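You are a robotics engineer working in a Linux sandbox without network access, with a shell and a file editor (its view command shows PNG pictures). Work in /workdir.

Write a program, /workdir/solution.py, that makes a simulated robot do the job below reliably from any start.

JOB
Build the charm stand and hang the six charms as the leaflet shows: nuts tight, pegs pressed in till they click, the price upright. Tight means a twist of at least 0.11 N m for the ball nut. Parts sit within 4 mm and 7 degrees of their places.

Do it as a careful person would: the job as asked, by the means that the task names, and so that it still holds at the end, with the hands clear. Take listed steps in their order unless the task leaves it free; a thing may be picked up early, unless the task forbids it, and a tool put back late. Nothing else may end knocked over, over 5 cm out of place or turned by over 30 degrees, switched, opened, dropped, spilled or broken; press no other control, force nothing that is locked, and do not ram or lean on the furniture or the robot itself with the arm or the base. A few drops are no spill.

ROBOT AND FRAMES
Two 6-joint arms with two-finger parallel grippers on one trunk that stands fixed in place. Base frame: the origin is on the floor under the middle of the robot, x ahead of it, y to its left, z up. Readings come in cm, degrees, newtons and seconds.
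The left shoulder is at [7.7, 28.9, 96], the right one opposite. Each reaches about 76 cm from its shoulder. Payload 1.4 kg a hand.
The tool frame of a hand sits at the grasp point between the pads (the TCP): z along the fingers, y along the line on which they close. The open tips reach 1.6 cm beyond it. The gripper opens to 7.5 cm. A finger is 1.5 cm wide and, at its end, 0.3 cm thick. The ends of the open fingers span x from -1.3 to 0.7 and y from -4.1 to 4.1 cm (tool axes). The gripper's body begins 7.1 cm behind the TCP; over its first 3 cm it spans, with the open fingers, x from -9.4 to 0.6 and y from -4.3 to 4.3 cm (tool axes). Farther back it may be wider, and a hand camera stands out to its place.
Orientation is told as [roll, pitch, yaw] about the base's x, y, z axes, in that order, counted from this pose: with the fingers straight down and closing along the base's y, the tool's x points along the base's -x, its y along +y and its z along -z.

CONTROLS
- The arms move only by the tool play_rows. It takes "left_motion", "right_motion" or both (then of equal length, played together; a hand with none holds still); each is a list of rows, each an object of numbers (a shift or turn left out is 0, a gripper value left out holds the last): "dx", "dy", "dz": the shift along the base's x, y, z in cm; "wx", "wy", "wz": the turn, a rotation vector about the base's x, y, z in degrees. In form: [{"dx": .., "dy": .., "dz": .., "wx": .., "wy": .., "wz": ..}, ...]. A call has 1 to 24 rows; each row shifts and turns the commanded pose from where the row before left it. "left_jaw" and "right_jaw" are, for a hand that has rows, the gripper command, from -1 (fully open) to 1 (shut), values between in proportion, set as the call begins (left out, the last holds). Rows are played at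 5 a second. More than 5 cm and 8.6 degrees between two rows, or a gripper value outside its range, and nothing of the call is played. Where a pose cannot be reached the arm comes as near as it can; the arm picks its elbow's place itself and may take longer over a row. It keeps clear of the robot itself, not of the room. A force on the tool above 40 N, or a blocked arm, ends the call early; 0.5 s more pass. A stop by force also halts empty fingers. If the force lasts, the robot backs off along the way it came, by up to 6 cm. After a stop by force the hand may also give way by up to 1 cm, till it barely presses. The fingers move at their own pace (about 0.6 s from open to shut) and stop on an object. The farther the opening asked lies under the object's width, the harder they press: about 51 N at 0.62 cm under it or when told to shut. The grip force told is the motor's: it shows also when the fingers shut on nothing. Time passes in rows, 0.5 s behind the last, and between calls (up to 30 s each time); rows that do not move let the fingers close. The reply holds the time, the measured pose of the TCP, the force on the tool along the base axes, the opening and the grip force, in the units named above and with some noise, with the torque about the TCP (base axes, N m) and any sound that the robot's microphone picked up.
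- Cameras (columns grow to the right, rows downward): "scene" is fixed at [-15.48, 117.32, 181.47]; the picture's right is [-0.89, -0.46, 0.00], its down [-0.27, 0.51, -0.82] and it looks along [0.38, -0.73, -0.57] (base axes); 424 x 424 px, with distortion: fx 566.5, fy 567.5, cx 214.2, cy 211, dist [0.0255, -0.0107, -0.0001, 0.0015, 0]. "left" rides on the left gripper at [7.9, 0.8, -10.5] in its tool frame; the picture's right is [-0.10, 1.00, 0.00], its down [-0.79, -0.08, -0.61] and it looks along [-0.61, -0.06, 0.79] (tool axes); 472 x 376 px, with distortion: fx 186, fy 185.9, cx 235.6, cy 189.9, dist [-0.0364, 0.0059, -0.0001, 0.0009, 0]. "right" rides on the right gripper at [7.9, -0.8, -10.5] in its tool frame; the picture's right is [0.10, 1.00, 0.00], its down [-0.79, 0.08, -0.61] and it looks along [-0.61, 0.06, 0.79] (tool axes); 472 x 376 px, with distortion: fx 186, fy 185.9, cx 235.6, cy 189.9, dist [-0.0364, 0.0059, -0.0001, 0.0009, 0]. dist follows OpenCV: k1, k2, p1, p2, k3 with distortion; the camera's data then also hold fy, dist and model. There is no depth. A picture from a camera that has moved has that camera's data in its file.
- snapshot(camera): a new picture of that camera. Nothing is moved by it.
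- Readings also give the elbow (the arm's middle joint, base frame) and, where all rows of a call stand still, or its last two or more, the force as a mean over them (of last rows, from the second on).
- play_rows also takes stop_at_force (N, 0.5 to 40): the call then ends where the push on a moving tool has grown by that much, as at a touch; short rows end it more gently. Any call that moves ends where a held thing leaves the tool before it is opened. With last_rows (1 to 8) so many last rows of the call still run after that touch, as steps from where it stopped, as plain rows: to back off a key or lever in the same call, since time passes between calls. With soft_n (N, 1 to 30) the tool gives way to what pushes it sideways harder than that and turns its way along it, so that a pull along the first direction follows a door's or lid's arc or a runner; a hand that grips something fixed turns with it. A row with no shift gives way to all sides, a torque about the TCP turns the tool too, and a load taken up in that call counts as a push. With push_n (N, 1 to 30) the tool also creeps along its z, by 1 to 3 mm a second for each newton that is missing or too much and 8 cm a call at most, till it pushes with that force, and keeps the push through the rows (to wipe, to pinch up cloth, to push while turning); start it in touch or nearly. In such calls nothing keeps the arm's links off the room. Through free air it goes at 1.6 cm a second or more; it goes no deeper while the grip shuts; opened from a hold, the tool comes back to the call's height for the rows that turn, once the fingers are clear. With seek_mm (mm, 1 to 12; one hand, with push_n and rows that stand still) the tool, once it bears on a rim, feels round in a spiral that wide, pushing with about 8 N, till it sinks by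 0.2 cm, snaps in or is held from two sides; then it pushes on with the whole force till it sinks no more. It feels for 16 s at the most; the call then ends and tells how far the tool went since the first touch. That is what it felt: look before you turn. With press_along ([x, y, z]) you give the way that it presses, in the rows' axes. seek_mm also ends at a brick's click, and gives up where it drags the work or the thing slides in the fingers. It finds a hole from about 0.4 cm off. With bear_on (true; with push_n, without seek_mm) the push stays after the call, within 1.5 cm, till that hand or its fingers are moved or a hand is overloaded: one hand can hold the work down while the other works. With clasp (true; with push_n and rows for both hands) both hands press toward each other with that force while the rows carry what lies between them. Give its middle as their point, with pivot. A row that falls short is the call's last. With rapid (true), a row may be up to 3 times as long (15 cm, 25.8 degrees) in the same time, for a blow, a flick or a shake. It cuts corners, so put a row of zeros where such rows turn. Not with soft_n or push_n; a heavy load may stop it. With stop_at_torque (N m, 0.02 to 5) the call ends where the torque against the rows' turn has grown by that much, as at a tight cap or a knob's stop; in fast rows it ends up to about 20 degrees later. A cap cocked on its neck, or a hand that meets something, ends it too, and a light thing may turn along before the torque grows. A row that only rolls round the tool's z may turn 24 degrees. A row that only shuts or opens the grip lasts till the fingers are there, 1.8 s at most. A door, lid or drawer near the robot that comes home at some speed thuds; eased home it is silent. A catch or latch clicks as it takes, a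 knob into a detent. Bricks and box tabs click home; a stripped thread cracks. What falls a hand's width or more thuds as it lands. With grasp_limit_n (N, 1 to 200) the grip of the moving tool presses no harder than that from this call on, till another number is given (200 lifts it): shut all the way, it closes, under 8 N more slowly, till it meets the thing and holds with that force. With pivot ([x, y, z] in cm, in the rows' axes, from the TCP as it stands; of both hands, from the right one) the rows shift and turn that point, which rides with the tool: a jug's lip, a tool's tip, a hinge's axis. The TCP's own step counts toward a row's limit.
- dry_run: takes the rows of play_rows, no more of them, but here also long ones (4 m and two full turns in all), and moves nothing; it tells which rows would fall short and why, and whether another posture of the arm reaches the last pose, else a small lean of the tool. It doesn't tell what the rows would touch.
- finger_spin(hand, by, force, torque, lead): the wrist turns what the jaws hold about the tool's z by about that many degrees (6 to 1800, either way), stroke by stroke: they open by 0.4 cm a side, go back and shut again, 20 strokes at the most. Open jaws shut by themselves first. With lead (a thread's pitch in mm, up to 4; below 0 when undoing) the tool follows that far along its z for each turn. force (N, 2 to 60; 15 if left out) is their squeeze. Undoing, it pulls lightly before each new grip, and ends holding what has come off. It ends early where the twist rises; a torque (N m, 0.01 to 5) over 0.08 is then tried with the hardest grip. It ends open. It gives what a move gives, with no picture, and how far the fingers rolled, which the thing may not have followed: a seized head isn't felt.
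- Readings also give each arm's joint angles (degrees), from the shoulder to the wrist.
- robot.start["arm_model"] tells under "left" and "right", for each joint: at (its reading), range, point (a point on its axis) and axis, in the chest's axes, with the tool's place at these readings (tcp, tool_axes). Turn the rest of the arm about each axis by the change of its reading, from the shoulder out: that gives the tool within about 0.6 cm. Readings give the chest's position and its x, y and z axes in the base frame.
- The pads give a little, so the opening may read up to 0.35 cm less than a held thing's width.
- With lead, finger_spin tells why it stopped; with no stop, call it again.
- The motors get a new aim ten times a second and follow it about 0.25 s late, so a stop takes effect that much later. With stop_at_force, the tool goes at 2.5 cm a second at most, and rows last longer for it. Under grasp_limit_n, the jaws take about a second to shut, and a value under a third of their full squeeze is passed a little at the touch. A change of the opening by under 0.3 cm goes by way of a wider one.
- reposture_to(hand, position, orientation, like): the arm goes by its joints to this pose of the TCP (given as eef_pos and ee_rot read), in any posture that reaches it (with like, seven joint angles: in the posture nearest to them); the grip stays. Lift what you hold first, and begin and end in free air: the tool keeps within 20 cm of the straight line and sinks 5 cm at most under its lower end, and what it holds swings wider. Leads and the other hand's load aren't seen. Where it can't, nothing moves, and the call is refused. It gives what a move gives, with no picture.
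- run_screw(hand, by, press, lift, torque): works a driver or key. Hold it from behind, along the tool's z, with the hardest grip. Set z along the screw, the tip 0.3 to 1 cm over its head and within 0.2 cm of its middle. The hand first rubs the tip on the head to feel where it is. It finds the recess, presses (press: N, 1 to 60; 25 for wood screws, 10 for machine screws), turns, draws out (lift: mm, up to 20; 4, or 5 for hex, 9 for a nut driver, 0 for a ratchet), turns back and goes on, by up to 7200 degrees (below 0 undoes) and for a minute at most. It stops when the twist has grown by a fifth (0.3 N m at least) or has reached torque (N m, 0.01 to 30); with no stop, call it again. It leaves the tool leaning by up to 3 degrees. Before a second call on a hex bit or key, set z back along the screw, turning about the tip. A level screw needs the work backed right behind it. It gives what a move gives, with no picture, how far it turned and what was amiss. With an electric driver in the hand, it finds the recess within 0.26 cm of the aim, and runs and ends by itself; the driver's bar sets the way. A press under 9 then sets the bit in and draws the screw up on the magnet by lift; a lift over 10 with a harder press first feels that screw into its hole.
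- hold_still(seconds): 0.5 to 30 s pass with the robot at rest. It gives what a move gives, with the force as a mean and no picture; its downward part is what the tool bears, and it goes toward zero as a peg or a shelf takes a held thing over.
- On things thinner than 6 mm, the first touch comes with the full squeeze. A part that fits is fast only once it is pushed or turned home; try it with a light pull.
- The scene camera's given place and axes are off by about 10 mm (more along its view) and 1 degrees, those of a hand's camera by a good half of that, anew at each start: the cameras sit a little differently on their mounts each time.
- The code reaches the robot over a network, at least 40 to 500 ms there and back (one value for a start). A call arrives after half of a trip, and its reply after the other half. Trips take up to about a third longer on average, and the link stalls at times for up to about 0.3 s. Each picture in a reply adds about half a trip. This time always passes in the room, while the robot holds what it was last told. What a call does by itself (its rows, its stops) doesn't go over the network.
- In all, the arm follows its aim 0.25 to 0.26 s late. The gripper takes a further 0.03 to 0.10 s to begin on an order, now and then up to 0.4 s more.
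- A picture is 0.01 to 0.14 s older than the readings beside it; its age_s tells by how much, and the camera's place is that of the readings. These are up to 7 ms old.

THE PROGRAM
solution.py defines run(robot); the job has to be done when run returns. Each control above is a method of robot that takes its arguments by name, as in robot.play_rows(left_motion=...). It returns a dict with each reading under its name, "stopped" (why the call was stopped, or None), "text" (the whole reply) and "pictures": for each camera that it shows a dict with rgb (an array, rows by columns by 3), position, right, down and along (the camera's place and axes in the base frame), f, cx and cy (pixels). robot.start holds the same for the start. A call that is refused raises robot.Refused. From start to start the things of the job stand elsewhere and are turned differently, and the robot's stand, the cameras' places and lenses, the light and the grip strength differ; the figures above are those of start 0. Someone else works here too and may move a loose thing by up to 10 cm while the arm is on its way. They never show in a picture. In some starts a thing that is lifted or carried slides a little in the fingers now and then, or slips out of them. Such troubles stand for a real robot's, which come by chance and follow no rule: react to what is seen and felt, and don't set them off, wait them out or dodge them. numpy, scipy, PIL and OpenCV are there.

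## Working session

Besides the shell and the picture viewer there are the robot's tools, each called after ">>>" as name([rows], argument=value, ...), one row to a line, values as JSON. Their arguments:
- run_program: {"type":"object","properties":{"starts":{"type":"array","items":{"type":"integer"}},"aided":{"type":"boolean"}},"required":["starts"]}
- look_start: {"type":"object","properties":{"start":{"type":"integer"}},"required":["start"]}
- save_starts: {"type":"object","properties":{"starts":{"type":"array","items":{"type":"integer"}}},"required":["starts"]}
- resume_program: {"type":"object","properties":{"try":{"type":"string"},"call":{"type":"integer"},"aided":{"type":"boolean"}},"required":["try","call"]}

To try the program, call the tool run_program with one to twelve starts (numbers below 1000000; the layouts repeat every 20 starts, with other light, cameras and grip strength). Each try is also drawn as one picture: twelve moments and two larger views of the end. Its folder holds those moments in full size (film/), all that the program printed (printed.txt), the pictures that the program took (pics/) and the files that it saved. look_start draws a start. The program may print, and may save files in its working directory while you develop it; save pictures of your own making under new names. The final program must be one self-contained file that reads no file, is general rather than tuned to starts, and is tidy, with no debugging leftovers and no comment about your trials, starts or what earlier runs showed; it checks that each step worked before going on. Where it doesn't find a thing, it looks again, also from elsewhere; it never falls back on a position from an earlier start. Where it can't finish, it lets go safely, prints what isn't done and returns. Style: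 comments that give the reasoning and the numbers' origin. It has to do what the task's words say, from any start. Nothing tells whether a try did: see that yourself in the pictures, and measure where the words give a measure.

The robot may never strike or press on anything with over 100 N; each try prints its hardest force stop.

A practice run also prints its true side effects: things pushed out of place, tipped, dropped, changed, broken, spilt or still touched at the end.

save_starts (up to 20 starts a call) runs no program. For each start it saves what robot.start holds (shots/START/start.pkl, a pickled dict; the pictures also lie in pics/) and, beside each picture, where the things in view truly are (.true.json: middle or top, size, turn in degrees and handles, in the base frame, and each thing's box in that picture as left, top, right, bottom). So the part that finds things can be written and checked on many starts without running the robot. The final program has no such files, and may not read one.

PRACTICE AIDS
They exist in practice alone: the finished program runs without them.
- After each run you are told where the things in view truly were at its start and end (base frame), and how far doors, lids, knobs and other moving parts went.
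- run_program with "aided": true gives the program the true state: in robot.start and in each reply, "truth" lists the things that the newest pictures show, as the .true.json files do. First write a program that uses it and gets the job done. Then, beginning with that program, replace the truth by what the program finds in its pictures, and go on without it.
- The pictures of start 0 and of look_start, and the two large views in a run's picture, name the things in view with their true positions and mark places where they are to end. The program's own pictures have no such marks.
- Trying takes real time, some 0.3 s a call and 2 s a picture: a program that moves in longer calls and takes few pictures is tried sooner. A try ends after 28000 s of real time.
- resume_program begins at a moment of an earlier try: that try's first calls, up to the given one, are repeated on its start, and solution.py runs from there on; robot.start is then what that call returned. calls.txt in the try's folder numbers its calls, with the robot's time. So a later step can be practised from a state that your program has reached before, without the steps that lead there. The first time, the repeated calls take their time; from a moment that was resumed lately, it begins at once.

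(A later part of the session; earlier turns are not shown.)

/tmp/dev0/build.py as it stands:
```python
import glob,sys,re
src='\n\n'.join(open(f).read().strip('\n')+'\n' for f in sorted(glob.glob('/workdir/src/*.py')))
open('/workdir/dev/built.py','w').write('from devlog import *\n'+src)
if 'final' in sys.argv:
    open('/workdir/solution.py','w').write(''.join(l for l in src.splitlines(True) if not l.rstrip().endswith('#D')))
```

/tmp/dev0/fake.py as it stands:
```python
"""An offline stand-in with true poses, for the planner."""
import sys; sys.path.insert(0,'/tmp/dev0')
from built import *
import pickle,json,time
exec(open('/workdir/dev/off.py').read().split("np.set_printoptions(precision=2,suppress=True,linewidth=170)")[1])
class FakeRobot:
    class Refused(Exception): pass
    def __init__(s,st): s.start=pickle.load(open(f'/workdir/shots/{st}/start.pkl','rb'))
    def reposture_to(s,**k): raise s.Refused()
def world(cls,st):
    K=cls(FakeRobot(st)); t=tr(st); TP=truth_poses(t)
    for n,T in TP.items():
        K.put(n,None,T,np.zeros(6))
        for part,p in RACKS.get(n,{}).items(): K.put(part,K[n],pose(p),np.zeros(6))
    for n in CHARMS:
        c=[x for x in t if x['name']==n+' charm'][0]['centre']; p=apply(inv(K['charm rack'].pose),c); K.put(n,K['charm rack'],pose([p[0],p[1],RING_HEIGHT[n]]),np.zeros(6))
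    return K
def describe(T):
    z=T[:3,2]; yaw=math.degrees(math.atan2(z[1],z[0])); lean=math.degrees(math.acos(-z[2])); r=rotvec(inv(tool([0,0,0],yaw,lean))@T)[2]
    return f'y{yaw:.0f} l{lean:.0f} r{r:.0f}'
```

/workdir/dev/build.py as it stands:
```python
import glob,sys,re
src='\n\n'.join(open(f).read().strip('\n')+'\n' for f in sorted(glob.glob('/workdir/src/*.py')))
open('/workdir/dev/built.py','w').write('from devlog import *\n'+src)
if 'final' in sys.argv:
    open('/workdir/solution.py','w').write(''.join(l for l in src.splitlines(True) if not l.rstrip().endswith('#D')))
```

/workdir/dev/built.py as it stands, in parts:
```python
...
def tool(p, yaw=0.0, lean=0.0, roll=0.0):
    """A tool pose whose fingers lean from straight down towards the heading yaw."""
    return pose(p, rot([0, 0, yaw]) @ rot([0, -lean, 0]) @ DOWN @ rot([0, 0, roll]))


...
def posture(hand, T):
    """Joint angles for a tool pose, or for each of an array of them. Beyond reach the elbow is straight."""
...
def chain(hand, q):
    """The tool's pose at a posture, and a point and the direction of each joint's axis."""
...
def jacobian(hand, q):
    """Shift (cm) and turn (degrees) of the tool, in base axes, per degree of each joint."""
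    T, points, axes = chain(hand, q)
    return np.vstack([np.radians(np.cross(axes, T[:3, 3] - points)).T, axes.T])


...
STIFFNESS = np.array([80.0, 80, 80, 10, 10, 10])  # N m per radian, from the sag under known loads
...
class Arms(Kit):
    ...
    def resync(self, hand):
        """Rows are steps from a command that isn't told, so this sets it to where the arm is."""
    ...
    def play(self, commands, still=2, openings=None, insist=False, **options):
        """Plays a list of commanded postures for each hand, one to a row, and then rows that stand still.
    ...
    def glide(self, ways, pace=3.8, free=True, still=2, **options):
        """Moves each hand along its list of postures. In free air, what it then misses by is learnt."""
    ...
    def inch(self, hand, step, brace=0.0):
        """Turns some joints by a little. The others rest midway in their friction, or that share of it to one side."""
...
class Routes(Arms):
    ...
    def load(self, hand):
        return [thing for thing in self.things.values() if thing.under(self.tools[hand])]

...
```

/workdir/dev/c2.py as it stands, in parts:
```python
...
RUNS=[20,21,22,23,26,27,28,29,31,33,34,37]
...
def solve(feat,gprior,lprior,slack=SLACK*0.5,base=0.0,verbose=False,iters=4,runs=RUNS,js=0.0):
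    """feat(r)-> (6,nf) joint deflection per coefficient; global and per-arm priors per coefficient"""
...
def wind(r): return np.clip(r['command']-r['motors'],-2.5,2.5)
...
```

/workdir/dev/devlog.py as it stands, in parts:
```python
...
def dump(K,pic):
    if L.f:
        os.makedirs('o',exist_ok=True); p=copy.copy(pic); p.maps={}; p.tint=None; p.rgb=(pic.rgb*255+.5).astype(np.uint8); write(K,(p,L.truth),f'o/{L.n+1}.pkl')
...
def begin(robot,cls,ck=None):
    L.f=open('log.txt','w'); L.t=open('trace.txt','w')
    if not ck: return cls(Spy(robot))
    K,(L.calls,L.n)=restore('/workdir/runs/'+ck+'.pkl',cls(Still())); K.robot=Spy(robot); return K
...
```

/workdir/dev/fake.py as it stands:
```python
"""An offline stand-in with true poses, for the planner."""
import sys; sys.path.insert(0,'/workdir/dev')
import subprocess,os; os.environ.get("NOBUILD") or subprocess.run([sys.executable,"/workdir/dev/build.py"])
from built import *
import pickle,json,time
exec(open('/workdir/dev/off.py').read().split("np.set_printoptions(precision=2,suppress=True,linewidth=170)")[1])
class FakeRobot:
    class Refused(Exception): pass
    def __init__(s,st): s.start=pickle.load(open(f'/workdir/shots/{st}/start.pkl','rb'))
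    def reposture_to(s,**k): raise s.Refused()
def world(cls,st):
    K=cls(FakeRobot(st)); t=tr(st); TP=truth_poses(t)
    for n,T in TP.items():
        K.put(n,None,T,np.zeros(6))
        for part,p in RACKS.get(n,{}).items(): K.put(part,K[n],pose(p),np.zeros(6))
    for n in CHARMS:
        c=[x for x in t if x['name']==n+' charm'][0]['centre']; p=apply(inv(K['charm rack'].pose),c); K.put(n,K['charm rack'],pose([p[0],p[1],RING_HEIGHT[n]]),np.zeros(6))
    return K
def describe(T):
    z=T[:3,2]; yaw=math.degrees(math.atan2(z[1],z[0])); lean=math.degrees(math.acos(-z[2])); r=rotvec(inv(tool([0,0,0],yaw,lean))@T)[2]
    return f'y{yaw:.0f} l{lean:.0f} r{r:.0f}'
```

```bash
cd /workdir; cat dev/c2.py; cat dev/devlog.py | head -150; cat solution.py; cat dev/t4.py
```

```text
import os; os.environ['NOBUILD']='1'
from fake import *
import scipy.sparse as sp
RUNS=[20,21,22,23,26,27,28,29,31,33,34,37]
def ulog(T): return np.r_[T[:3,3],rotvec(T)]
def torques(h,q):
    """gravity torque (Nm) per kg at: forearm middle, wrist, gripper motor, camera"""
    T,P,A=chain(h,q); pts=[(P[1]+P[2])/2,(P[2]+P[3])/2,(P[3]+P[4])/2,apply(T,(-4.4,0,-10)),apply(T,(7.9,0,-10.5))]
    tau=np.array([np.cross(A,p-P)@(-9.81*Z)/100 for p in pts])
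    for k,last in enumerate((2,3,4)): tau[k,last:]=0
    return tau
MASS=np.array([1.4,1.0,0.8,0.8,0.1])
def data(st):
    rows=[r for r in pickle.load(open(f'/tmp/cal_{st}.pkl','rb')) if r['agree']>0.7 and r['count']>35]
    ep={}; out=[]
    for r in rows:
        if r['name']=='plinth':
            if not r['truth']: continue
            t=r['truth'][0]
            if t['tilt'] not in (0,90) or abs(t['centre'][2]-74.9)>.05: continue
            r['key']=('plinth',*t['centre'],t['yaw']); r['true']=flat(*t['centre'][:2],t['yaw']+90)
        else:
            if r['name']=='peg rack' and r['kids']<7 or r['name']=='charm rack' and r['kids']<7: continue
            r['key']=(r['name'],r['kids']); r['true']=None
        out.append(r)
    return out
D={st:data(st) for st in RUNS}
def solve(feat,gprior,lprior,slack=SLACK*0.5,base=0.0,verbose=False,iters=4,runs=RUNS,js=0.0):
    """feat(r)-> (6,nf) joint deflection per coefficient; global and per-arm priors per coefficient"""
    nf=len(gprior); G=np.zeros(nf); S={}
    for st in runs:
        keys=list(dict.fromkeys(r['key'] for r in D[st])); n=2*(18+nf)+3*len(keys)
        P={}
        for r in D[st]: P.setdefault(r['key'],r['true'] if r['true'] is not None else flat(*r['est'][:2,3],heading(r['est']))); r['F']=feat(r); r['w']=1
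        pr=np.r_[np.tile(np.r_[JOINT_OFFSETS*1.5,.5,.5,.8,.6,.6,.6,np.array([1,1,1,1,1,1])*base+1e-4,np.array(lprior)+1e-5],2),np.concatenate([[.04,.04,.3] if k[0]=='plinth' else [3,3,5] for k in keys])]
        S[st]=dict(keys=keys,P=P,x=np.zeros(n),pr=pr)
    for it in range(iters):
        HG=np.diag(1/(np.array(gprior)+1e-6)**2); bG=-HG@G; parts={}; ll=0
        for st in runs:
            s=S[st]; x=s['x']; n=len(x); H=np.zeros((n+nf,n+nf)); b=np.zeros(n+nf); H[:n,:n]=np.diag(1/s['pr']**2); b[:n]=-x/s['pr']**2; ll+=np.sum((x/s['pr'])**2)
            for r in D[st]:
                h=r['hand']; o=(18+nf)*HANDS.index(h); k=2*(18+nf)+3*s['keys'].index(r['key'])
                q=r['motors']+x[o:o+6]+r['F']@(G+x[o+18:o+18+nf]); B=pose(arm_base(h)); Tt=B@twist(x[o+12:o+18])@inv(B)@chain(h,q)[0]; Mn=r['mount']@twist(x[o+6:o+12]); C=Tt@Mn
                O=s['P'][r['key']]@twist(np.r_[x[k:k+2],0,0,0,x[k+2]])
                e=ulog(inv(C)@O@inv(r['T']))   # the camera has to move by this
                Jq=carry(inv(Mn))@np.kron(np.eye(2),Tt[:3,:3].T)@jacobian(h,q); J=np.zeros((6,n+nf))
                J[:,o:o+6]=Jq; J[:,o+6:o+12]=np.eye(6); J[:,o+12:o+18]=carry(inv(C)@B); J[:,o+18:o+18+nf]=J[:,n:]=Jq@r['F']; J[:,k:k+3]=-carry(inv(C)@O)[:,[0,1,5]]
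                A=carry(inv(Mn))*slack; Aj=Jq*js; R=np.linalg.inv(r['Lam']+np.diag([1,1,1,.3,.3,.3]))+A@A.T+Aj@Aj.T; W=np.linalg.inv(R); m=e@W@e; w=1 if it==0 else 10/(4+m)
                ll+=10*np.log(1+m/4)+np.linalg.slogdet(R)[1]
                r.update(e=e,m=m,Jq=Jq,W=W,et=carry(Mn)@e,qt=q); H+=w*J.T@W@J; b+=w*J.T@W@e
            Hi=np.linalg.inv(H[:n,:n]); ll+=np.linalg.slogdet(H[:n,:n])[1]+2*np.log(s['pr']).sum(); HG+=H[n:,n:]-H[n:,:n]@Hi@H[:n,n:]; bG+=b[n:]-H[n:,:n]@Hi@b[:n]; parts[st]=(Hi,H[:n,n:],b[:n])
        dG=np.linalg.solve(HG,bG) if nf else G; G=G+dG
        for st,(Hi,Hg,b) in parts.items(): S[st]['x']+=Hi@(b-Hg@dG)
    ms=np.array([r['m'] for st in runs for r in D[st]])
    print('ll',round(ll),'median m',np.median(ms).round(1),'90%',np.percentile(ms,90).round(1),len(ms))
    loc=np.array([S[st]['x'][o:o+18+nf] for st in runs for o in (0,18+nf)])
    if verbose:
        print(' G',G,'\n sd',np.sqrt(np.diag(np.linalg.inv(HG))) if nf else ''); print(' local mean',loc.mean(0),'\n local sd',loc.std(0))
    return G,loc,S
def wind(r): return np.clip(r['command']-r['motors'],-2.5,2.5)
def tau(r): return MASS@torques(r['hand'],r['motors'])
if __name__=='__main__':
    solve(lambda r:np.zeros((6,0)),[],[],verbose=True)
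    solve(lambda r:np.diag(wind(r)),[.3]*6,[0]*6,verbose=True)
    f=lambda r:np.hstack([np.diag(wind(r)),np.diag(tau(r))])
    solve(f,[.3]*6+[1]*6,[0]*12,verbose=True)
    solve(f,[.3]*6+[1]*6,[0]*6+[0,.1,.1,.3,.5,1],verbose=True)
    solve(f,[.3]*6+[1]*6,[0]*12,base=.5,verbose=True)
    f=lambda r:np.hstack([np.diag(wind(r)),np.diag(tau(r)),np.diag(np.radians(r['motors']-[0,40,80,0,90,0]))])
    solve(f,[.3]*6+[1]*12,[0]*12+[1]*6,verbose=True)
import os; os.environ['OPENBLAS_NUM_THREADS']='1'
import numpy as np
np.set_printoptions(precision=2,suppress=True,linewidth=200)
class L: f=None; clock=0.0; calls=0; truth=None; quiet=False
def log(*a):
    if L.quiet: return
    a=[round(x,2) if isinstance(x,(float,np.floating)) else x for x in a]
    if L.f: print(f'[{L.calls}|{L.clock:.0f}]',*a,file=L.f,flush=True)
    else: print(*a)
import cv2,pickle,time
L.n=0
def show(K,pic,sc=2):
    if L.quiet: return
    L.n+=1
    log('LOOK',L.n,pic.hand,' '.join(f'{t.name.replace(" ","")}:{t.agreement:.2f}/{t.seen}' for t in K.things.values() if t.seen>5 and (t.agreement<0.6 or t.under(K.tools['left']) or t.under(K.tools['right']))))
    if not L.f: return
    im=cv2.resize((pic.rgb[:,:,::-1]*255).astype(np.uint8),None,fx=sc,fy=sc,interpolation=cv2.INTER_CUBIC)
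    th=list(K.things.values())+K.fingers['left']+K.fingers['right']; m=K.marks(pic,th)
    if len(m):
        uv,n,*_=K.linearise(pic,th,m); o,w,v=pic.match(m,uv,n,np.ones(len(m)))
        for u,k,ww,vv in zip(uv,m[:,11],w,v): cv2.circle(im,tuple(np.int32((u+.5)*sc*16-8)),9,(0,255,0) if ww>.2 else (0,0,255) if vv and k==0 else (255,128,0),-1,cv2.LINE_AA,4)
    os.makedirs('o',exist_ok=True); cv2.imwrite(f'o/{L.n}.jpg',im[::-1,::-1],[cv2.IMWRITE_JPEG_QUALITY,88])
class Spy:
    """Counts and logs the robot's calls."""
    def __init__(s,robot): s.r=robot; s.start=robot.start; s.Refused=robot.Refused; s.last=robot.start; L.truth=robot.start.get('truth')
    def __getattr__(s,name):
        def call(**k):
            try: r=getattr(s.r,name)(**k)
            except s.Refused as e: log('REFUSED',name,str(e)[:200]); raise
            L.calls+=1; L.clock=r.get('clock',L.clock); L.truth=r.get('truth') or L.truth
            if 'clock' in r: s.last=r
            extra=[l for l in r['text'].split('\n') if l and not l.startswith(('clock','left_','right_','chest','stops so far')) and 'joints allow' not in l]
            if extra and name!='snapshot': log('  !!',name,' | '.join(extra)[:400])
            return r
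        return call
import copy,traceback,sys
def shapes_of(K): return {**K.shapes,'F0':K.fingers['left'][0].shape,'F1':K.fingers['left'][1].shape,'F2':K.fingers['right'][0].shape,'F3':K.fingers['right'][1].shape,'palm':K.tools['left'].shape,'fore':K.forearm,'wrist':K.wrist}
def light(p):
    p=copy.copy(p); p.maps={}; p.tint=p.rgb=None; return p
def write(K,extra,f):
    ids={id(v):k for k,v in shapes_of(K).items()}; C=copy.copy(K); C.robot=None; C.known_grips={}; C.pictures={h:light(p) for h,p in K.pictures.items()}
    class P(pickle.Pickler):
        def persistent_id(s,o): return ids.get(id(o))
    P(open(f,'wb')).dump((C,extra))
def restore(f,fresh):
    S=shapes_of(fresh)
    class U(pickle.Unpickler):
        def persistent_load(s,k): return S[k]
    K,extra=U(open(f,'rb')).load(); K.__class__=type(fresh)
    for k,v in fresh.__dict__.items(): K.__dict__.setdefault(k,v)
    K.shapes=fresh.shapes
    if K.motors is fresh.motors: K.motors=dict(K.q)
    return K,extra
class Still:
    class Refused(Exception): pass
    def __init__(s,st=0): s.start=pickle.load(open(f'/workdir/shots/{st}/start.pkl','rb'))
    def reposture_to(s,**k): raise s.Refused()
def dump(K,pic):
    if L.f:
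        os.makedirs('o',exist_ok=True); p=copy.copy(pic); p.maps={}; p.tint=None; p.rgb=(pic.rgb*255+.5).astype(np.uint8); write(K,(p,L.truth),f'o/{L.n+1}.pkl')
def save(K,tag): write(K,(L.calls,L.n),f'ck_{tag}.pkl'); log('CHECKPOINT',tag,'call',L.calls)
def begin(robot,cls,ck=None):
    L.f=open('log.txt','w'); L.t=open('trace.txt','w')
    if not ck: return cls(Spy(robot))
    K,(L.calls,L.n)=restore('/workdir/runs/'+ck+'.pkl',cls(Still())); K.robot=Spy(robot); return K
def trace(K,hand,aim,n):
    if L.f:
        import built; A=built.chain(hand,aim)[0]; B=built.chain(hand,K.q[hand])[0]
        print(f'[{L.calls}|{L.clock:.0f}]',hand,n,'aim',A[:3,3],'miss',B[:3,3]-A[:3,3],'dq',K.q[hand]-aim,'q',K.q[hand].round(),'w',K.width[hand],file=L.t,flush=True)
def truth(name): return [(*t['centre'],t['yaw'],t['tilt']) for t in L.truth or [] if name in t['name']]
def guarded(f):
    def run(robot):
        try: f(robot)
        except Exception: log('CRASH',traceback.format_exc()[-900:])
    return run
def soft(f,*a,**k):
    import built
    try: return f(*a,**k)
    except built.Failed as e: log('failed:',str(e)[:100])
def tell(K,tag,*names):
    K.robot.snapshot(camera='scene'); log(tag,*[truth(n) for n in names])

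def job(robot,cls,ck=None,first=None,last=None,skip=(),ahead=None,limit=1e9):
    """Runs the steps with checkpoints; goes on after a failed step where it can."""
    import built
    t0=time.time(); K=begin(robot,cls,ck)
    if not ck: K.survey(); save(K,'survey')
    if ahead: ahead(K)
    on=first is None
    for what,step,*args in K.steps():
        on=on or what==first
        if not on or what.startswith(tuple(skip)): continue
        t=time.time(); log('STEP',what)
        try: K.attempt(step,*args); log('DONE',what,round(time.time()-t),'s cpu',round(time.process_time())); save(K,what.replace(' ','_'))
        except (built.Failed,KeyError) as e:
            log('GAVE UP',what,repr(e))
            if what in ('left post','right post','rail') or any(K.load(h) for h in built.HANDS): break
        if what==last or time.time()-t0>limit: break
    for h in built.HANDS: soft(K.park,h)
    K.glance(); K.robot.snapshot(camera='scene')
    for t in L.truth or []: log('END',t['name'],t['centre'],t['yaw'],t['tilt'])
    return K
import sys; sys.path.insert(0,'/workdir/dev')
from built import *
@guarded
def run(robot):
    st=int(os.getcwd().split('start')[-1].split('/')[0]) if 'start' in os.getcwd() else -1
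    x=[t for t in robot.start['truth'] if 'plinth' in t['name']]
    k=int(round(abs(x[0]['centre'][0]*10))) if x else 0
    print(os.getcwd(),k)
    job(robot,Job,skip=() if k%3==0 else ('nut',),limit=3600)
from fake import *
L.quiet=True
def load(run,n,cls=Fitting):
    K,(pic,tr_)=restore(f'/workdir/runs/{run}/o/{n}.pkl',cls(Still()))
    rgb=pic.rgb; p=Picture({'rgb':rgb,'f':pic.f[0],'fy':pic.f[1],'cx':pic.centre[0],'cy':pic.centre[1],'dist':pic.dist},pic.hand); K.balance(p)
    return K,p,tr_
if __name__=='__main__':
    run=sys.argv[1]; ns=list(map(int,sys.argv[2:]))
    K0,p0,_=load(run,ns[0]); h=p0.hand
    for n in ns:
        K,p,t=load(run,n)
        A=copy.deepcopy(K0); A.read(h,K.q[h],K.width[h]); A.cov*=0.0; A.cov+=1e-8*np.eye(len(A.cov))
        A.surprise=lambda th:np.zeros((6,6))
        A.doubt(A.joints[h],[.5,.5,.5,2,2,2])
        for th in A.things.values():
            if th.under(A.tools[h]): A.doubt(th,[.2,.2,.2,2,2,2])
        o=A.joints[h].offset.copy(); A.fit(p,list(A.things.values())); A.fit(p,list(A.things.values()))
        print(n,'doff',A.joints[h].offset-o,'cmd-read',K.command[h]-K.q[h],'q',K.q[h].round(),'agree',round(A['plinth'].agreement,2),[x['centre'] for x in t if 'plinth' in x['name']])
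```

```bash
cd /workdir/dev; ls /tmp/cal_*.pkl | wc -l; cat > c3.py <<'E'
from c2 import *
def sagf(r):
    q=r['motors']; a=np.radians(q[1]); b=np.radians(q[1]+q[2]-BEND); l=np.radians(180-q[1]-q[2]-q[3]); s=np.radians(q[4]-90)
    F=np.zeros((6,5)); F[1,0]=np.sin(a); F[1,1]=np.sin(b); F[2,2]=np.sin(b); F[3,3]=np.sin(l); F[4,4]=np.cos(l)*np.sin(s); return F
def w2(r): return r['command']-r['motors']
f=lambda r:np.hstack([np.diag(wind(r)),np.diag(w2(r)-wind(r)),sagf(r)])
G,loc,S=solve(f,[.3]*12+[2]*5,[0]*17,base=np.array([1.5,.4,.4,.3,1.2,0.0]),slack=SLACK*0.15,js=0.07,verbose=True)
o=loc[:,:6]; b=loc[:,12:18]
print('offset mean',o.mean(0),'sd',o.std(0)); print('base mean',b.mean(0),'sd',b.std(0))
sg=np.array([1,-1]*len(RUNS))
print('base mirrored mean',(b*sg[:,None]).mean(0))
for h,k in zip(HANDS,(0,1)):
    for P in ((30,20*SIDE[h],95),(30,14*SIDE[h],98)):
        q=posture(h,tool(P)); print(h,jacobian(h,q)[:3].round(2).tolist())
A=np.c_[o,np.ones(len(o))]
for j in range(5):
    c=np.linalg.lstsq(A,b[:,j],rcond=None)[0]; print(j,c,(A@c-b[:,j]).std())
print(np.corrcoef(np.c_[o,b[:,:5]].T).round(1))
print('mount',loc[:,6:12].mean(0),loc[:,6:12].std(0))
E
time python3 c3.py
```

```text
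12
ll -19559 median m 2.5 90% 10.5 2147
 G [-0.35 -0.06 -0.02 -0.03 -0.06 -0.09  0.45 -0.06 -0.01 -0.07  0.14 -0.15  0.26  0.68 -0.46  0.59 -0.47] 
 sd [0.01 0.   0.   0.   0.   0.   0.17 0.01 0.01 0.   0.03 0.04 0.01 0.07 0.07 0.02 0.02]
 local mean [-0.1   0.17  0.1   0.51 -0.18 -0.3   0.1  -0.13  0.08 -0.25  0.17  0.05 -0.12  0.05 -0.1  -0.02 -1.02 -0.   -0.   -0.   -0.   -0.   -0.   -0.    0.   -0.   -0.   -0.    0.   -0.    0.    0.   -0.
  0.   -0.  ] 
 local sd [0.33 0.35 0.47 2.54 1.07 2.4  0.34 0.33 0.74 0.28 0.42 0.33 1.16 0.22 0.25 0.15 0.36 0.   0.   0.   0.   0.   0.   0.   0.   0.   0.   0.   0.   0.   0.   0.   0.   0.   0.  ]
offset mean [-0.1   0.17  0.1   0.51 -0.18 -0.3 ] sd [0.33 0.35 0.47 2.54 1.07 2.4 ]
base mean [-0.12  0.05 -0.1  -0.02 -1.02 -0.  ] sd [1.16 0.22 0.25 0.15 0.36 0.  ]
base mirrored mean [0.3  0.06 0.02 0.04 0.07 0.  ]
left [[-0.17, -0.02, -0.45, -0.4, 0.1, 0.0], [-0.42, 0.01, 0.16, 0.14, 0.27, -0.08], [0.0, -0.42, -0.36, 0.07, -0.03, -0.0]]
left [[-0.28, 0.03, -0.36, -0.37, 0.14, 0.0], [-0.42, -0.02, 0.2, 0.21, 0.25, -0.08], [0.0, -0.47, -0.37, 0.07, -0.04, -0.0]]
right [[-0.17, -0.02, -0.45, -0.4, 0.1, 0.0], [0.42, -0.01, -0.16, -0.14, -0.27, 0.08], [0.0, -0.42, -0.36, 0.07, -0.03, -0.0]]
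right [[-0.28, 0.03, -0.36, -0.37, 0.14, 0.0], [0.42, 0.02, -0.2, -0.21, -0.25, 0.08], [0.0, -0.47, -0.37, 0.07, -0.04, -0.0]]
0 [ 0.31  0.04  0.53  0.41 -0.1  -0.   -0.38] 0.13402492221901854
1 [ 0.14 -0.29 -0.25  0.04 -0.07 -0.01  0.1 ] 0.1721367290597355
2 [ 0.25 -0.11 -0.17 -0.05 -0.2   0.01 -0.05] 0.1480797079874584
3 [ 0.04 -0.22 -0.2   0.01 -0.08  0.01  0.03] 0.10491269547563058
4 [ 0.11 -0.99 -0.44 -0.01 -0.09 -0.   -0.81] 0.12745090498806622
[[ 1.  -0.4  0.   0.3  0.9 -0.   0.3  0.2 -0.5 -0.2  0.2]
 [-0.4  1.  -0.3 -0.1 -0.4  0.2 -0.1 -0.3  0.2 -0.1 -0.7]
 [ 0.  -0.3  1.   0.3 -0.1 -0.3  0.5 -0.2 -0.4 -0.5 -0.3]
 [ 0.3 -0.1  0.3  1.   0.2 -0.   1.   0.3 -0.6 -0.1 -0.2]
 [ 0.9 -0.4 -0.1  0.2  1.   0.   0.1  0.1 -0.5 -0.2  0.3]
 [-0.   0.2 -0.3 -0.   0.   1.  -0.1 -0.   0.2  0.3 -0. ]
 [ 0.3 -0.1  0.5  1.   0.1 -0.1  1.   0.2 -0.6 -0.2 -0.2]
 [ 0.2 -0.3 -0.2  0.3  0.1 -0.   0.2  1.  -0.1  0.5  0.3]
 [-0.5  0.2 -0.4 -0.6 -0.5  0.2 -0.6 -0.1  1.   0.4  0.3]
 [-0.2 -0.1 -0.5 -0.1 -0.2  0.3 -0.2  0.5  0.4  1.   0.4]
 [ 0.2 -0.7 -0.3 -0.2  0.3 -0.  -0.2  0.3  0.3  0.4  1. ]]
mount [ 0.1  -0.13  0.08 -0.25  0.17  0.05] [0.34 0.33 0.74 0.28 0.42 0.33]
real	0m4.772s
user	0m4.405s
sys	0m0.145s
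```

```bash
cd /workdir; ls runs | tail -15 | tr '\n' ' '; grep -n "STEP\|DONE\|GAVE" runs/033_start20/log.txt | cut -c1-70 | head -24; grep -n "PECK price" runs/033_start20/log.txt | cut -c1-30 | head -4
```

```text
030_start7 031_start2 032_start7 033_start20 033_start21 033_start22 033_start23 033_start26 033_start27 033_start28 033_start29 033_start31 033_start33 033_start34 033_start37 15:[9|16] STEP left post
42:[39|63] DONE left post 122 s cpu 9
44:[39|63] STEP stand within reach
45:[39|63] DONE stand within reach 0 s cpu 9
47:[39|63] STEP right post
87:[88|150] DONE right post 248 s cpu 15
89:[88|150] STEP rail
136:[140|239] DONE rail 223 s cpu 21
138:[140|239] STEP nut 0 started
192:[180|315] DONE nut 0 started 140 s cpu 40
194:[180|315] STEP nut 0 tight
239:[324|733] DONE nut 0 tight 781 s cpu 44
241:[324|733] STEP nut 1 started
300:[375|816] DONE nut 1 started 88 s cpu 50
302:[375|816] STEP nut 1 tight
375:[565|1344] DONE nut 1 tight 882 s cpu 58
377:[565|1344] STEP price
649:[773|1619] GAVE UP price Failed('no way to hold it')
398:[587|1384] PECK price 0 [F
410:[599|1399] PECK price 1 [F
416:[604|1404] PECK price 2 [F
428:[616|1419] PECK price 3 [F
```

```bash
cd /workdir; awk -F'[][|]' '$2>=606 && $2<=640' runs/033_start20/trace.txt | sed 's/aim.*miss/miss/' | cut -c1-150; awk -F'[][|]' '$2>=200 && $2<=215' runs/033_start20/log.txt | cut -c1-120;  sed -n 200,215p runs/033_start20/calls.txt | cut -c1-140
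```

```text
[606|1407] left 0 miss [-0.24  0.24 -0.31] dq [ 0.   -0.26  0.9   0.02  0.2   0.17] q [ 37.  69.  49.  17. 114.  24.] w 5.9
[607|1408] left 0 miss [ 0.15 -0.13 -0.23] dq [ 0.    0.76 -0.89 -0.04 -0.03  0.12] q [ 37.  70.  47.  17. 114.  25.] w 5.9
[608|1410] left 0 miss [ 0.03 -0.04 -0.37] dq [ 0.    0.89 -1.14  0.62  0.02  0.21] q [ 37.  70.  47.  18. 114.  25.] w 5.9
[609|1411] left 0 miss [ 0.32 -0.05  0.34] dq [-0.14  0.3  -1.12  0.3  -0.03 -0.16] q [ 37.  70.  46.  18. 114.  23.] w 5.9
[610|1413] left 0 miss [ 0.42 -0.33  1.09] dq [ 0.   -0.39 -0.96 -0.07 -0.1  -0.28] q [ 37.  69.  46.  18. 114.  24.] w 5.9
[611|1414] left 0 miss [-0.3   0.27 -0.33] dq [ 0.   -0.34  1.01  0.15  0.16  0.24] q [ 37.  69.  48.  18. 114.  24.] w 5.9
[612|1415] left 0 miss [ 0.42 -0.3  -0.29] dq [ 0.    2.   -3.17  0.87  0.11  0.22] q [ 37.  72.  44.  19. 114.  25.] w 5.9
[613|1416] left 0 miss [ 0.43 -0.34  0.83] dq [ 0.    0.29 -1.94  0.59 -0.03 -0.01] q [ 37.  73.  42.  20. 114.  25.] w 5.9
[616|1419] left 0 miss [-0.12  0.11 -0.45] dq [ 0.    0.58 -0.53  0.66  0.04 -0.01] q [ 37.  73.  41.  20. 114.  25.] w 5.9
[617|1420] left 0 miss [ 0.09 -0.03  0.26] dq [ 0.   -0.08 -0.29  0.13  0.07 -0.15] q [ 37.  70.  45.  20. 114.  25.] w 5.9
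[618|1422] left 0 miss [ 0.02 -0.04  0.2 ] dq [ 0.   -0.26  0.16 -0.11 -0.12 -0.15] q [ 37.  70.  45.  20. 114.  25.] w 5.9
[619|1423] left 0 miss [ 0.17 -0.13  0.85] dq [ 0.   -0.88  0.26 -0.21 -0.01 -0.03] q [ 37.  71.  45.  20. 114.  25.] w 5.9
[622|1426] left 0 miss [-0.13  0.13 -0.49] dq [ 0.    0.44 -0.05  0.21  0.09 -0.04] q [ 37.  71.  45.  20. 114.  25.] w 5.9
[623|1427] left 0 miss [0.   0.01 0.06] dq [ 0.   -0.08  0.03  0.03  0.04  0.04] q [ 37.  72.  43.  20. 114.  23.] w 5.9
[624|1428] left 0 miss [ 0.17 -0.16  0.84] dq [-0.01 -0.73 -0.06  0.   -0.17 -0.26] q [ 37.  72.  43.  20. 114.  23.] w 5.9
[627|1431] left 0 miss [-0.23  0.21 -0.41] dq [-0.04 -0.55  1.85 -0.97 -0.08 -0.07] q [ 37.  71.  45.  19. 114.  23.] w 5.9
[628|1432] left 0 miss [-0.28  0.29 -0.41] dq [ 0.   -0.19  0.9   0.11  0.15 -0.36] q [ 37.  70.  47.  19. 114.  25.] w 5.9
[629|1434] left 0 miss [-0.08  0.04 -0.19] dq [ 0.   -0.16  0.73 -0.51 -0.03  0.1 ] q [ 37.  70.  46.  18. 114.  26.] w 5.9
[630|1435] left 0 miss [ 0.28 -0.18  0.79] dq [ 0.   -0.51 -0.25 -0.21  0.12  0.16] q [ 37.  71.  46.  18. 114.  26.] w 5.9
[633|1438] left 0 miss [-0.07  0.08 -0.44] dq [ 0.    0.49 -0.19  0.15  0.09  0.01] q [ 37.  71.  46.  18. 114.  26.] w 5.9
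[634|1439] left 0 miss [ 0.08 -0.08  0.42] dq [ 0.   -0.36 -0.06  0.04 -0.06  0.01] q [ 37.  69.  47.  18. 114.  26.] w 5.9
[635|1440] left 0 miss [ 0.07 -0.06  0.49] dq [ 0.   -0.54  0.17 -0.07 -0.02  0.01] q [ 37.  69.  47.  18. 114.  26.] w 5.9
[636|1441] left 0 miss [-0.03  0.04 -0.18] dq [ 0.    0.21 -0.11  0.12  0.05  0.05] q [ 37.  70.  47.  18. 114.  26.] w 5.9
[637|1442] left 0 miss [ 0.2  -0.13  0.86] dq [ 0.   -0.82  0.14 -0.19  0.04 -0.05] q [ 37.  70.  47.  18. 114.  26.] w 5.9
[640|1445] left 0 miss [-0.11  0.11 -0.45] dq [ 0.    0.4  -0.03  0.17  0.08 -0.01] q [ 37.  70.  48.  18. 114.  26.] w 5.9
[200|371] STROKE nut 0 2 89.96 False 2.44 0.58 [(75.2, 30.0), (92.4, -165.0)] [(64.8, -6.6, 74.9, -89.0, 0)]
[202|377] LOOK 70 left 
[205|386] STROKE nut 0 3 89.58 False 2.46 0.59 [(75.2, 30.0), (92.4, 105.0)] [(64.8, -6.6, 74.9, -89.0, 0)]
[209|400] STROKE nut 0 4 89.47 False 2.46 0.57 [(75.2, 30.0), (92.3, 15.0)] [(64.9, -6.6, 74.9, -89.0, 0)]
[214|415] STROKE nut 0 5 89.84 False 2.46 0.54 [(75.2, 30.0), (92.3, -74.0)] [(64.9, -6.6, 74.9, -89.0, 0)]
200 371.1 s play_rows
201 376.6 s play_rows
202 376.9 s snapshot
203 378.7 s play_rows
204 381.4 s play_rows
205 385.8 s play_rows
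206 391.3 s play_rows
207 392.7 s play_rows
208 395.3 s play_rows
209 399.7 s play_rows
210 405.2 s play_rows
211 406.7 s play_rows
212 408.1 s play_rows
213 410.7 s play_rows
214 415.1 s play_rows
215 420.6 s play_rows
```

```bash
cd /workdir; cp solution.py /tmp/sol_stub.py; cat > solution.py <<'E'
import sys; sys.path.insert(0,'/workdir/dev')
from built import *
@guarded
def run(robot):
    K=begin(robot,Job); h='left'; rec=[]; rng=np.random.default_rng(0)
    def note(tag,step=np.zeros(6)):
        r=K.robot.last; rec.append((tag,step,K.command[h].copy(),K.motors[h].copy(),r[h+'_contact_force'],r[h+'_moment'],K.lag[h].copy()))
    note('start')
    K.learn=lambda *a:None
    for q in ([20,40,90,20,100,10],[30,60,47,30,114,24]):
        q=np.array(q,float)
        for rep in range(3):
            K.glide({h:[q+rng.normal(size=6)*2]}); note('glide')
            if rep: K.resync(h); note('resync'); K.play({h:[]},3); note('still')
            for i in range(12):
                s=rng.choice([-1,1])*rng.uniform(.4,1.5); step=np.array([0,-s/2*(i%2),s,-s/2*(i%2),0,0]); q0=K.q[h].copy()
                K.inch(h,step); note('inch',step)
    pickle.dump(rec,open('rec.pkl','wb'))
E
python3 dev/build.py
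```

```text
(no output)
```

>>> run_program(starts=[20], aided=true)

```text
start 20: the program ran to its end; ended at 116 s after 88 calls; force stops 0; side effects: none; picture: runs/034_start20/film.png
truly, at the start (base frame, cm): stand plinth middle [65.1, -6.6, 74.9], turned -89.0 degrees; stand post middle [66.0, 23.4, 83.5], turned -89.0 degrees; stand post middle [66.1, 16.4, 83.5], turned -89.0 degrees; peg rail middle [41.6, 6.8, 75.2], turned -91.0 degrees; star charm middle [58.1, -34.5, 77.8], turned -95.0 degrees; flower charm middle [49.7, -28.1, 77.9], turned -95.0 degrees; cloud charm middle [67.1, -35.3, 77.5], turned -95.0 degrees; butterfly charm middle [58.6, -29.0, 77.8], turned -95.0 degrees; tree charm middle [49.2, -33.7, 77.8], turned -95.0 degrees; house charm middle [67.6, -29.8, 77.8], turned -95.0 degrees; header sign middle [57.6, 19.7, 77.9], turned -89.0 degrees; price board middle [49.6, 19.5, 77.7], turned -89.0 degrees; ball nut middle [39.8, 27.7, 75.2], turned 30.0 degrees; ball nut middle [54.6, 29.6, 75.2], turned 90.0 degrees; charm peg middle [49.6, 3.5, 75.8], turned -97.0 degrees; charm peg middle [49.1, -0.5, 75.8], turned -97.0 degrees
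truly, at the end (base frame, cm): stand plinth middle [65.1, -6.6, 74.9], turned -89.0 degrees; stand post middle [66.0, 23.4, 83.5], turned -89.0 degrees; stand post middle [66.2, 16.4, 83.5], turned -89.0 degrees; peg rail middle [41.6, 6.8, 75.2], turned -91.0 degrees; star charm middle [58.1, -34.5, 77.8], turned -95.0 degrees; flower charm middle [49.7, -28.1, 77.9], turned -95.0 degrees; cloud charm middle [67.1, -35.3, 77.5], turned -95.0 degrees; butterfly charm middle [58.6, -29.0, 77.8], turned -95.0 degrees; tree charm middle [49.2, -33.7, 77.8], turned -95.0 degrees; house charm middle [67.6, -29.8, 77.8], turned -95.0 degrees; header sign middle [57.6, 19.7, 77.9], turned -89.0 degrees; price board middle [49.3, 19.5, 77.7], turned -89.0 degrees; ball nut middle [39.8, 27.7, 75.2], turned 30.0 degrees; ball nut middle [54.6, 29.6, 75.2], turned 90.0 degrees; charm peg middle [49.6, 3.5, 75.8], turned -97.0 degrees; charm peg middle [49.1, -0.5, 75.8], turned -97.0 degrees
```

```bash
cd /workdir/dev; cat > e1.py <<'E'
import os; os.environ['NOBUILD']='1'
from fake import *
rec=pickle.load(open('/workdir/runs/034_start20/rec.pkl','rb')); prev=None
for tag,step,cmd,m,F,Mo,lag in rec:
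    T,P,A=chain('left',m); tau=np.cross(A,T[:3,3]-P)@np.array(F)/100+A@np.array(Mo); w=-np.degrees(tau/STIFFNESS)
    if m[2]<60 or tag!='inch' or len(sys.argv)>1: print(tag.ljust(6),'q',m[1:3].round(),'step',step[1:4],'moved',(m-prev)[1:4] if prev is not None else '','cmd-q',(cmd-m)[:5],'from force',w[:5])
    prev=m
E
python3 e1.py
```

```text
start  q [23. 81.] step [0. 0. 0.] moved  cmd-q [ 0.04 -0.01  0.02 -0.    0.  ] from force [-0.08 -0.01  0.06  0.6   0.13]
glide  q [40. 91.] step [0. 0. 0.] moved [ 17.09   9.57 -54.78] cmd-q [-0.3   0.94  1.28 -1.01  0.83] from force [-0.26  0.07  0.16  0.66  0.76]
glide  q [40. 89.] step [0. 0. 0.] moved [-0.46 -5.75  0.87] cmd-q [ 0.24 -1.48 -1.24  0.77  0.61] from force [-0.23 -0.11  0.07  0.87  0.72]
resync q [40. 89.] step [0. 0. 0.] moved [ 0.07  0.06 -0.04] cmd-q [ 0.03 -0.07 -0.06  0.04  0.03] from force [-0.15 -0.06 -0.08 -0.38  0.66]
still  q [40. 89.] step [0. 0. 0.] moved [ 0.    0.02 -0.03] cmd-q [ 0.04 -0.07 -0.09  0.06  0.04] from force [-0.14  0.11 -0.02 -0.48  0.31]
glide  q [43. 91.] step [0. 0. 0.] moved [ 2.06 -6.02  1.86] cmd-q [ 0.14  0.94 -0.82  0.81  0.6 ] from force [ 0.07 -0.28 -0.71 -3.85 -0.3 ]
resync q [43. 90.] step [0. 0. 0.] moved [-0.01 -0.13  0.22] cmd-q [ 0.07  0.01  0.13 -0.22  0.05] from force [-0.09 -0.09  0.03  0.57  0.11]
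still  q [43. 90.] step [0. 0. 0.] moved [-0.01 -0.01  0.02] cmd-q [ 0.07  0.02  0.13 -0.24  0.05] from force [ 0.39  0.    0.07  0.41 -0.82]
glide  q [59. 51.] step [0. 0. 0.] moved [ 15.87 -43.86  12.96] cmd-q [ 0.25  1.34 -0.91  0.57  0.64] from force [ 0.05 -0.34 -0.77 -5.34 -0.34]
inch   q [59. 52.] step [-0.    0.95 -0.  ] moved [-0.03  1.12  0.1 ] cmd-q [-0.08 -0.09  0.85 -0.12 -0.01] from force [ 0.23 -0.02  0.24  2.13 -0.19]
inch   q [59. 53.] step [-0.49  0.98 -0.49] moved [-0.11  1.36 -0.46] cmd-q [-0.1  -2.03  0.59 -0.94 -0.12] from force [-0.03  0.32  0.88  6.22  0.7 ]
inch   q [59. 53.] step [ 0.   -0.86  0.  ] moved [-0.16 -0.16 -0.44] cmd-q [-0.12  0.34 -1.71  0.48  0.09] from force [ 0.17 -0.48 -0.76 -4.6  -0.4 ]
inch   q [59. 55.] step [-0.6   1.21 -0.6 ] moved [-0.18  1.8  -0.88] cmd-q [-0.04 -2.11  0.45 -0.66 -0.04] from force [0.16 0.08 0.51 3.74 0.1 ]
inch   q [59. 56.] step [-0.    1.43 -0.  ] moved [0.11 1.71 0.12] cmd-q [ 0.06  0.06  0.7  -0.1  -0.  ] from force [-0.19  0.28  0.43  2.46  0.62]
inch   q [59. 57.] step [-0.26  0.53 -0.26] moved [-0.14  0.59 -0.5 ] cmd-q [ 0.1  -1.78  0.91 -0.66  0.09] from force [-0.5   0.07  0.47  3.53  1.6 ]
inch   q [59. 54.] step [ 0.   -1.42  0.  ] moved [ 0.1  -2.95  0.23] cmd-q [ 0.06  0.05  0.5  -0.21 -0.14] from force [ 0.41 -0.66 -0.68 -3.25 -0.99]
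inch   q [59. 56.] step [-0.73  1.46 -0.73] moved [-0.16  1.53 -0.65] cmd-q [ 0.04 -2.22  0.92 -0.99  0.05] from force [-0.11  0.48  0.81  4.9   0.54]
inch   q [59. 57.] step [-0.    1.35 -0.  ] moved [ 0.12  1.5  -0.28] cmd-q [ 0.03  0.07  0.82  0.32 -0.  ] from force [-0.22  0.29  0.32  1.52  0.24]
inch   q [59. 56.] step [ 0.74 -1.48  0.74] moved [ 0.49 -0.67  0.4 ] cmd-q [ 0.03  1.89 -1.83  1.24  0.06] from force [ 0.33 -0.36 -0.83 -5.41 -1.16]
inch   q [59. 58.] step [-0.    0.56 -0.  ] moved [ 0.11  2.08 -0.13] cmd-q [-0.   -0.27 -0.46  0.08 -0.05] from force [ 0.01 -0.13 -0.02  0.21  0.07]
inch   q [59. 60.] step [-0.73  1.47 -0.73] moved [-0.18  1.11 -0.09] cmd-q [-0.01 -2.17  1.37 -1.54  0.  ] from force [-0.2   0.04  0.61  4.52  1.13]
glide  q [59. 43.] step [0. 0. 0.] moved [ -0.32 -16.14   3.  ] cmd-q [-0.41 -1.55 -0.12  0.02  0.83] from force [ 0.13  0.09 -0.04 -0.67 -0.38]
resync q [59. 44.] step [0. 0. 0.] moved [-0.1   0.36 -0.3 ] cmd-q [-0.05  0.1  -0.36  0.3   0.12] from force [-0.23  0.12  0.04 -0.11  0.37]
still  q [59. 44.] step [0. 0. 0.] moved [ 0.01 -0.02  0.02] cmd-q [-0.07  0.09 -0.34  0.29  0.1 ] from force [-0.11  0.15  0.12  0.57  0.29]
inch   q [59. 45.] step [-0.    0.99 -0.  ] moved [0.19 1.5  0.18] cmd-q [-0.03 -0.2   0.5  -0.19 -0.04] from force [-0.5   0.15  0.42  3.18  1.26]
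inch   q [60. 44.] step [ 0.44 -0.89  0.44] moved [ 0.82 -1.14  0.97] cmd-q [-0.05  1.29 -0.76  0.43  0.01] from force [-0.2  -0.22 -0.7  -5.48 -0.42]
inch   q [60. 43.] step [ 0.   -0.44  0.  ] moved [ 0.05 -1.48  0.16] cmd-q [-0.04 -0.16  0.05 -0.17 -0.07] from force [ 0.32  0.11 -0.15 -1.83 -0.98]
inch   q [60. 44.] step [-0.6   1.21 -0.6 ] moved [-0.18  1.28 -0.43] cmd-q [-0.01 -2.07  0.92 -1.11 -0.01] from force [-0.48 -0.12  0.52  5.2   1.85]
inch   q [59. 44.] step [ 0.   -0.43  0.  ] moved [-0.09  0.44 -0.37] cmd-q [-0.06  0.26 -1.9   0.41  0.04] from force [-0.07 -0.48 -0.46 -2.4   0.42]
inch   q [59. 46.] step [-0.6   1.19 -0.6 ] moved [-0.1   1.38 -0.37] cmd-q [ 0.02 -2.17  0.87 -1.19 -0.01] from force [-0.36  0.35  0.78  5.67  1.52]
inch   q [59. 46.] step [ 0.   -1.23  0.  ] moved [-0.25  0.34 -0.54] cmd-q [ 0.03  0.43 -2.6   0.58  0.11] from force [ 0.06 -0.48 -0.59 -3.5  -0.35]
inch   q [60. 43.] step [ 0.48 -0.96  0.48] moved [ 0.9  -3.27  0.68] cmd-q [-0.    1.21 -0.3   0.73 -0.03] from force [-0.11 -0.56 -0.67 -3.83 -0.08]
inch   q [60. 43.] step [-0.    0.47 -0.  ] moved [ 0.1  -0.31  0.34] cmd-q [ 0.03 -0.2   1.79 -0.37 -0.02] from force [-0.78  0.19  0.3   2.06  1.69]
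inch   q [60. 44.] step [-0.66  1.33 -0.66] moved [-0.03  1.95 -0.44] cmd-q [ 0.03 -2.28  1.16 -1.16 -0.07] from force [0.05 0.21 0.69 5.3  0.73]
inch   q [60. 48.] step [-0.    0.78 -0.  ] moved [-0.08  3.73 -0.83] cmd-q [ 0.05  0.27 -1.79  0.87  0.03] from force [-0.39  0.42  0.48  2.64  0.99]
inch   q [60. 48.] step [ 0.44 -0.87  0.44] moved [ 0.11 -0.03 -0.01] cmd-q [ 0.13  1.97 -2.64  1.34  0.1 ] from force [-0.08 -0.52 -0.87 -5.53 -0.39]
glide  q [62. 48.] step [0. 0. 0.] moved [ 2.08 -0.32 -0.07] cmd-q [ 0.2   1.23 -1.72  0.04 -0.53] from force [ 0.14 -0.46 -0.73 -4.67 -0.63]
resync q [62. 48.] step [0. 0. 0.] moved [-0.01 -0.17  0.19] cmd-q [ 0.07  0.01  0.17 -0.19 -0.02] from force [-0.22 -0.14 -0.14 -0.74  0.47]
still  q [62. 48.] step [0. 0. 0.] moved [0. 0. 0.] cmd-q [ 0.07  0.01  0.17 -0.19 -0.02] from force [ 0.36  0.04  0.02 -0.   -0.85]
inch   q [62. 48.] step [ 0.   -0.72  0.  ] moved [-0.08  0.03 -0.07] cmd-q [-0.    0.08 -1.75  0.07 -0.  ] from force [ 0.38 -0.65 -0.84 -4.86 -1.06]
inch   q [62. 46.] step [ 0.52 -1.04  0.52] moved [ 0.35 -1.25  0.09] cmd-q [-0.05  1.85 -1.55  1.36 -0.03] from force [ 0.5  -0.27 -0.55 -3.82 -1.46]
inch   q [62. 50.] step [-0.    1.29 -0.  ] moved [-0.07  3.52 -0.31] cmd-q [ 0.03 -0.09 -1.19  0.26  0.02] from force [ 0.31  0.4   0.49  2.62 -0.66]
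inch   q [62. 52.] step [-0.51  1.02 -0.51] moved [-0.45  2.03 -0.73] cmd-q [-0.03 -1.72  0.02 -0.7  -0.07] from force [-0.4  -0.05  0.6   5.22  1.61]
inch   q [62. 52.] step [ 0.   -0.85  0.  ] moved [-0.25  0.16 -0.5 ] cmd-q [ 0.02  0.39 -2.02  0.52  0.02] from force [ 0.26 -0.26 -0.46 -2.95 -0.91]
inch   q [62. 50.] step [ 0.65 -1.3   0.65] moved [ 0.63 -1.86  0.27] cmd-q [ 0.01  1.66 -1.46  1.27  0.07] from force [ 0.4  -0.12 -0.52 -3.92 -1.46]
inch   q [62. 53.] step [-0.    1.45 -0.  ] moved [0.03 2.17 0.24] cmd-q [-0.02 -0.17  0.33 -0.28 -0.02] from force [-0.42  0.26  0.46  2.84  1.13]
inch   q [62. 53.] step [-0.4   0.81 -0.4 ] moved [-0.06  0.84 -0.4 ] cmd-q [ 0.01 -2.    0.95 -0.9  -0.07] from force [-0.53  0.38  0.74  4.71  1.52]
inch   q [62. 53.] step [ 0.   -1.05  0.  ] moved [ 0.16 -0.45  0.04] cmd-q [ 0.03  0.01 -1.63 -0.01  0.06] from force [-0.02 -0.29 -0.55 -3.52 -0.36]
inch   q [62. 55.] step [-0.67  1.33 -0.67] moved [-0.6   2.55 -1.23] cmd-q [ 0.01 -1.74 -0.17 -0.33 -0.06] from force [-0.18  0.12  0.67  4.92  1.02]
inch   q [62. 56.] step [-0.    0.85 -0.  ] moved [-0.14  1.   -0.31] cmd-q [-0.05  0.29  0.86  0.32  0.07] from force [-0.13  0.47  0.44  2.01  0.23]
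inch   q [62. 56.] step [ 0.7 -1.4  0.7] moved [ 0.47 -0.49  0.47] cmd-q [-0.04  1.87 -1.94  1.11 -0.01] from force [ 0.61 -0.47 -0.87 -5.37 -1.78]
```

```bash
cd /workdir; cat > solution.py <<'E'
import sys; sys.path.insert(0,'/workdir/dev')
from built import *
@guarded
def run(robot):
    K=begin(robot,Job); h='left'; rec=[]; rng=np.random.default_rng(0)
    def note(tag,step=np.zeros(6)):
        r=K.robot.last; rec.append((tag,step,K.command[h].copy(),K.motors[h].copy(),r[h+'_contact_force'],r[h+'_moment'],K.lag[h].copy()))
    note('start')
    K.learn=lambda *a:None
    q=np.array([30,60,47,30,114,24.]); K.glide({h:[q]}); note('glide')
    for i in range(40):
        s=(np.sign(47-K.q[h][2]) if abs(47-K.q[h][2])>3 else rng.choice([-1,1]))*rng.uniform(.4,1.5); step=np.array([0,-s/2*(i%2),s,-s/2*(i%2),0,0])
        K.inch(h,step); note('inch',step)
        if i<14:
            K.play({h:[]},6); note('still')
    for q2 in (35,47,60,75):
        q=np.array([30,55,q2,30,114,24.]); K.glide({h:[q]}); note('glide')
        for i in range(40):
            step=rng.normal(size=6)*[.5,.6,1,.8,.5,.5]*(rng.random(6)<.6); step[2]=abs(step[2])*np.sign(q2-K.q[h][2]) if abs(q2-K.q[h][2])>3 else step[2]
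            K.inch(h,step); note('inch2',step)
    pickle.dump(rec,open('rec.pkl','wb'))
E
sed -i "s/034_start20/035_start20/; s/if m\[2\]<60 or tag!='inch' or len(sys.argv)>1/if tag!='inch2' and n<30/; s/,'from force',w\[:5\])/)/; s/^for tag,step,cmd,m,F,Mo,lag in rec:/for n,(tag,step,cmd,m,F,Mo,lag) in enumerate(rec):/" dev/e1.py
```

```text
(no output)
```

>>> run_program(starts=[20], aided=true)

```text
start 20: the program ran to its end; ended at 293 s after 221 calls; force stops 0; side effects: none; picture: runs/035_start20/film.png
truly, at the start (base frame, cm): stand plinth middle [65.1, -6.6, 74.9], turned -89.0 degrees; stand post middle [66.0, 23.4, 83.5], turned -89.0 degrees; stand post middle [66.1, 16.4, 83.5], turned -89.0 degrees; peg rail middle [41.6, 6.8, 75.2], turned -91.0 degrees; star charm middle [58.1, -34.5, 77.8], turned -95.0 degrees; flower charm middle [49.7, -28.1, 77.9], turned -95.0 degrees; cloud charm middle [67.1, -35.3, 77.5], turned -95.0 degrees; butterfly charm middle [58.6, -29.0, 77.8], turned -95.0 degrees; tree charm middle [49.2, -33.7, 77.8], turned -95.0 degrees; house charm middle [67.6, -29.8, 77.8], turned -95.0 degrees; header sign middle [57.6, 19.7, 77.9], turned -89.0 degrees; price board middle [49.6, 19.5, 77.7], turned -89.0 degrees; ball nut middle [39.8, 27.7, 75.2], turned 30.0 degrees; ball nut middle [54.6, 29.6, 75.2], turned 90.0 degrees; charm peg middle [49.6, 3.5, 75.8], turned -97.0 degrees; charm peg middle [49.1, -0.5, 75.8], turned -97.0 degrees
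truly, at the end (base frame, cm): stand plinth middle [65.1, -6.6, 74.9], turned -89.0 degrees; stand post middle [66.0, 23.4, 83.5], turned -90.0 degrees; stand post middle [66.0, 16.4, 83.5], turned -90.0 degrees; peg rail middle [41.6, 6.8, 75.2], turned -91.0 degrees; star charm middle [58.1, -34.5, 77.8], turned -95.0 degrees; flower charm middle [49.7, -28.1, 77.9], turned -95.0 degrees; cloud charm middle [67.1, -35.3, 77.5], turned -95.0 degrees; butterfly charm middle [58.6, -29.0, 77.8], turned -95.0 degrees; tree charm middle [49.2, -33.7, 77.8], turned -95.0 degrees; house charm middle [67.6, -29.8, 77.8], turned -95.0 degrees; header sign middle [57.5, 19.9, 77.9], turned -90.0 degrees; price board middle [49.5, 19.8, 77.7], turned -90.0 degrees; ball nut middle [39.8, 27.7, 75.2], turned 30.0 degrees; ball nut middle [54.6, 29.6, 75.2], turned 90.0 degrees; charm peg middle [48.7, 3.6, 75.8], turned -98.0 degrees; charm peg middle [49.0, -0.7, 75.8], turned -97.0 degrees
```

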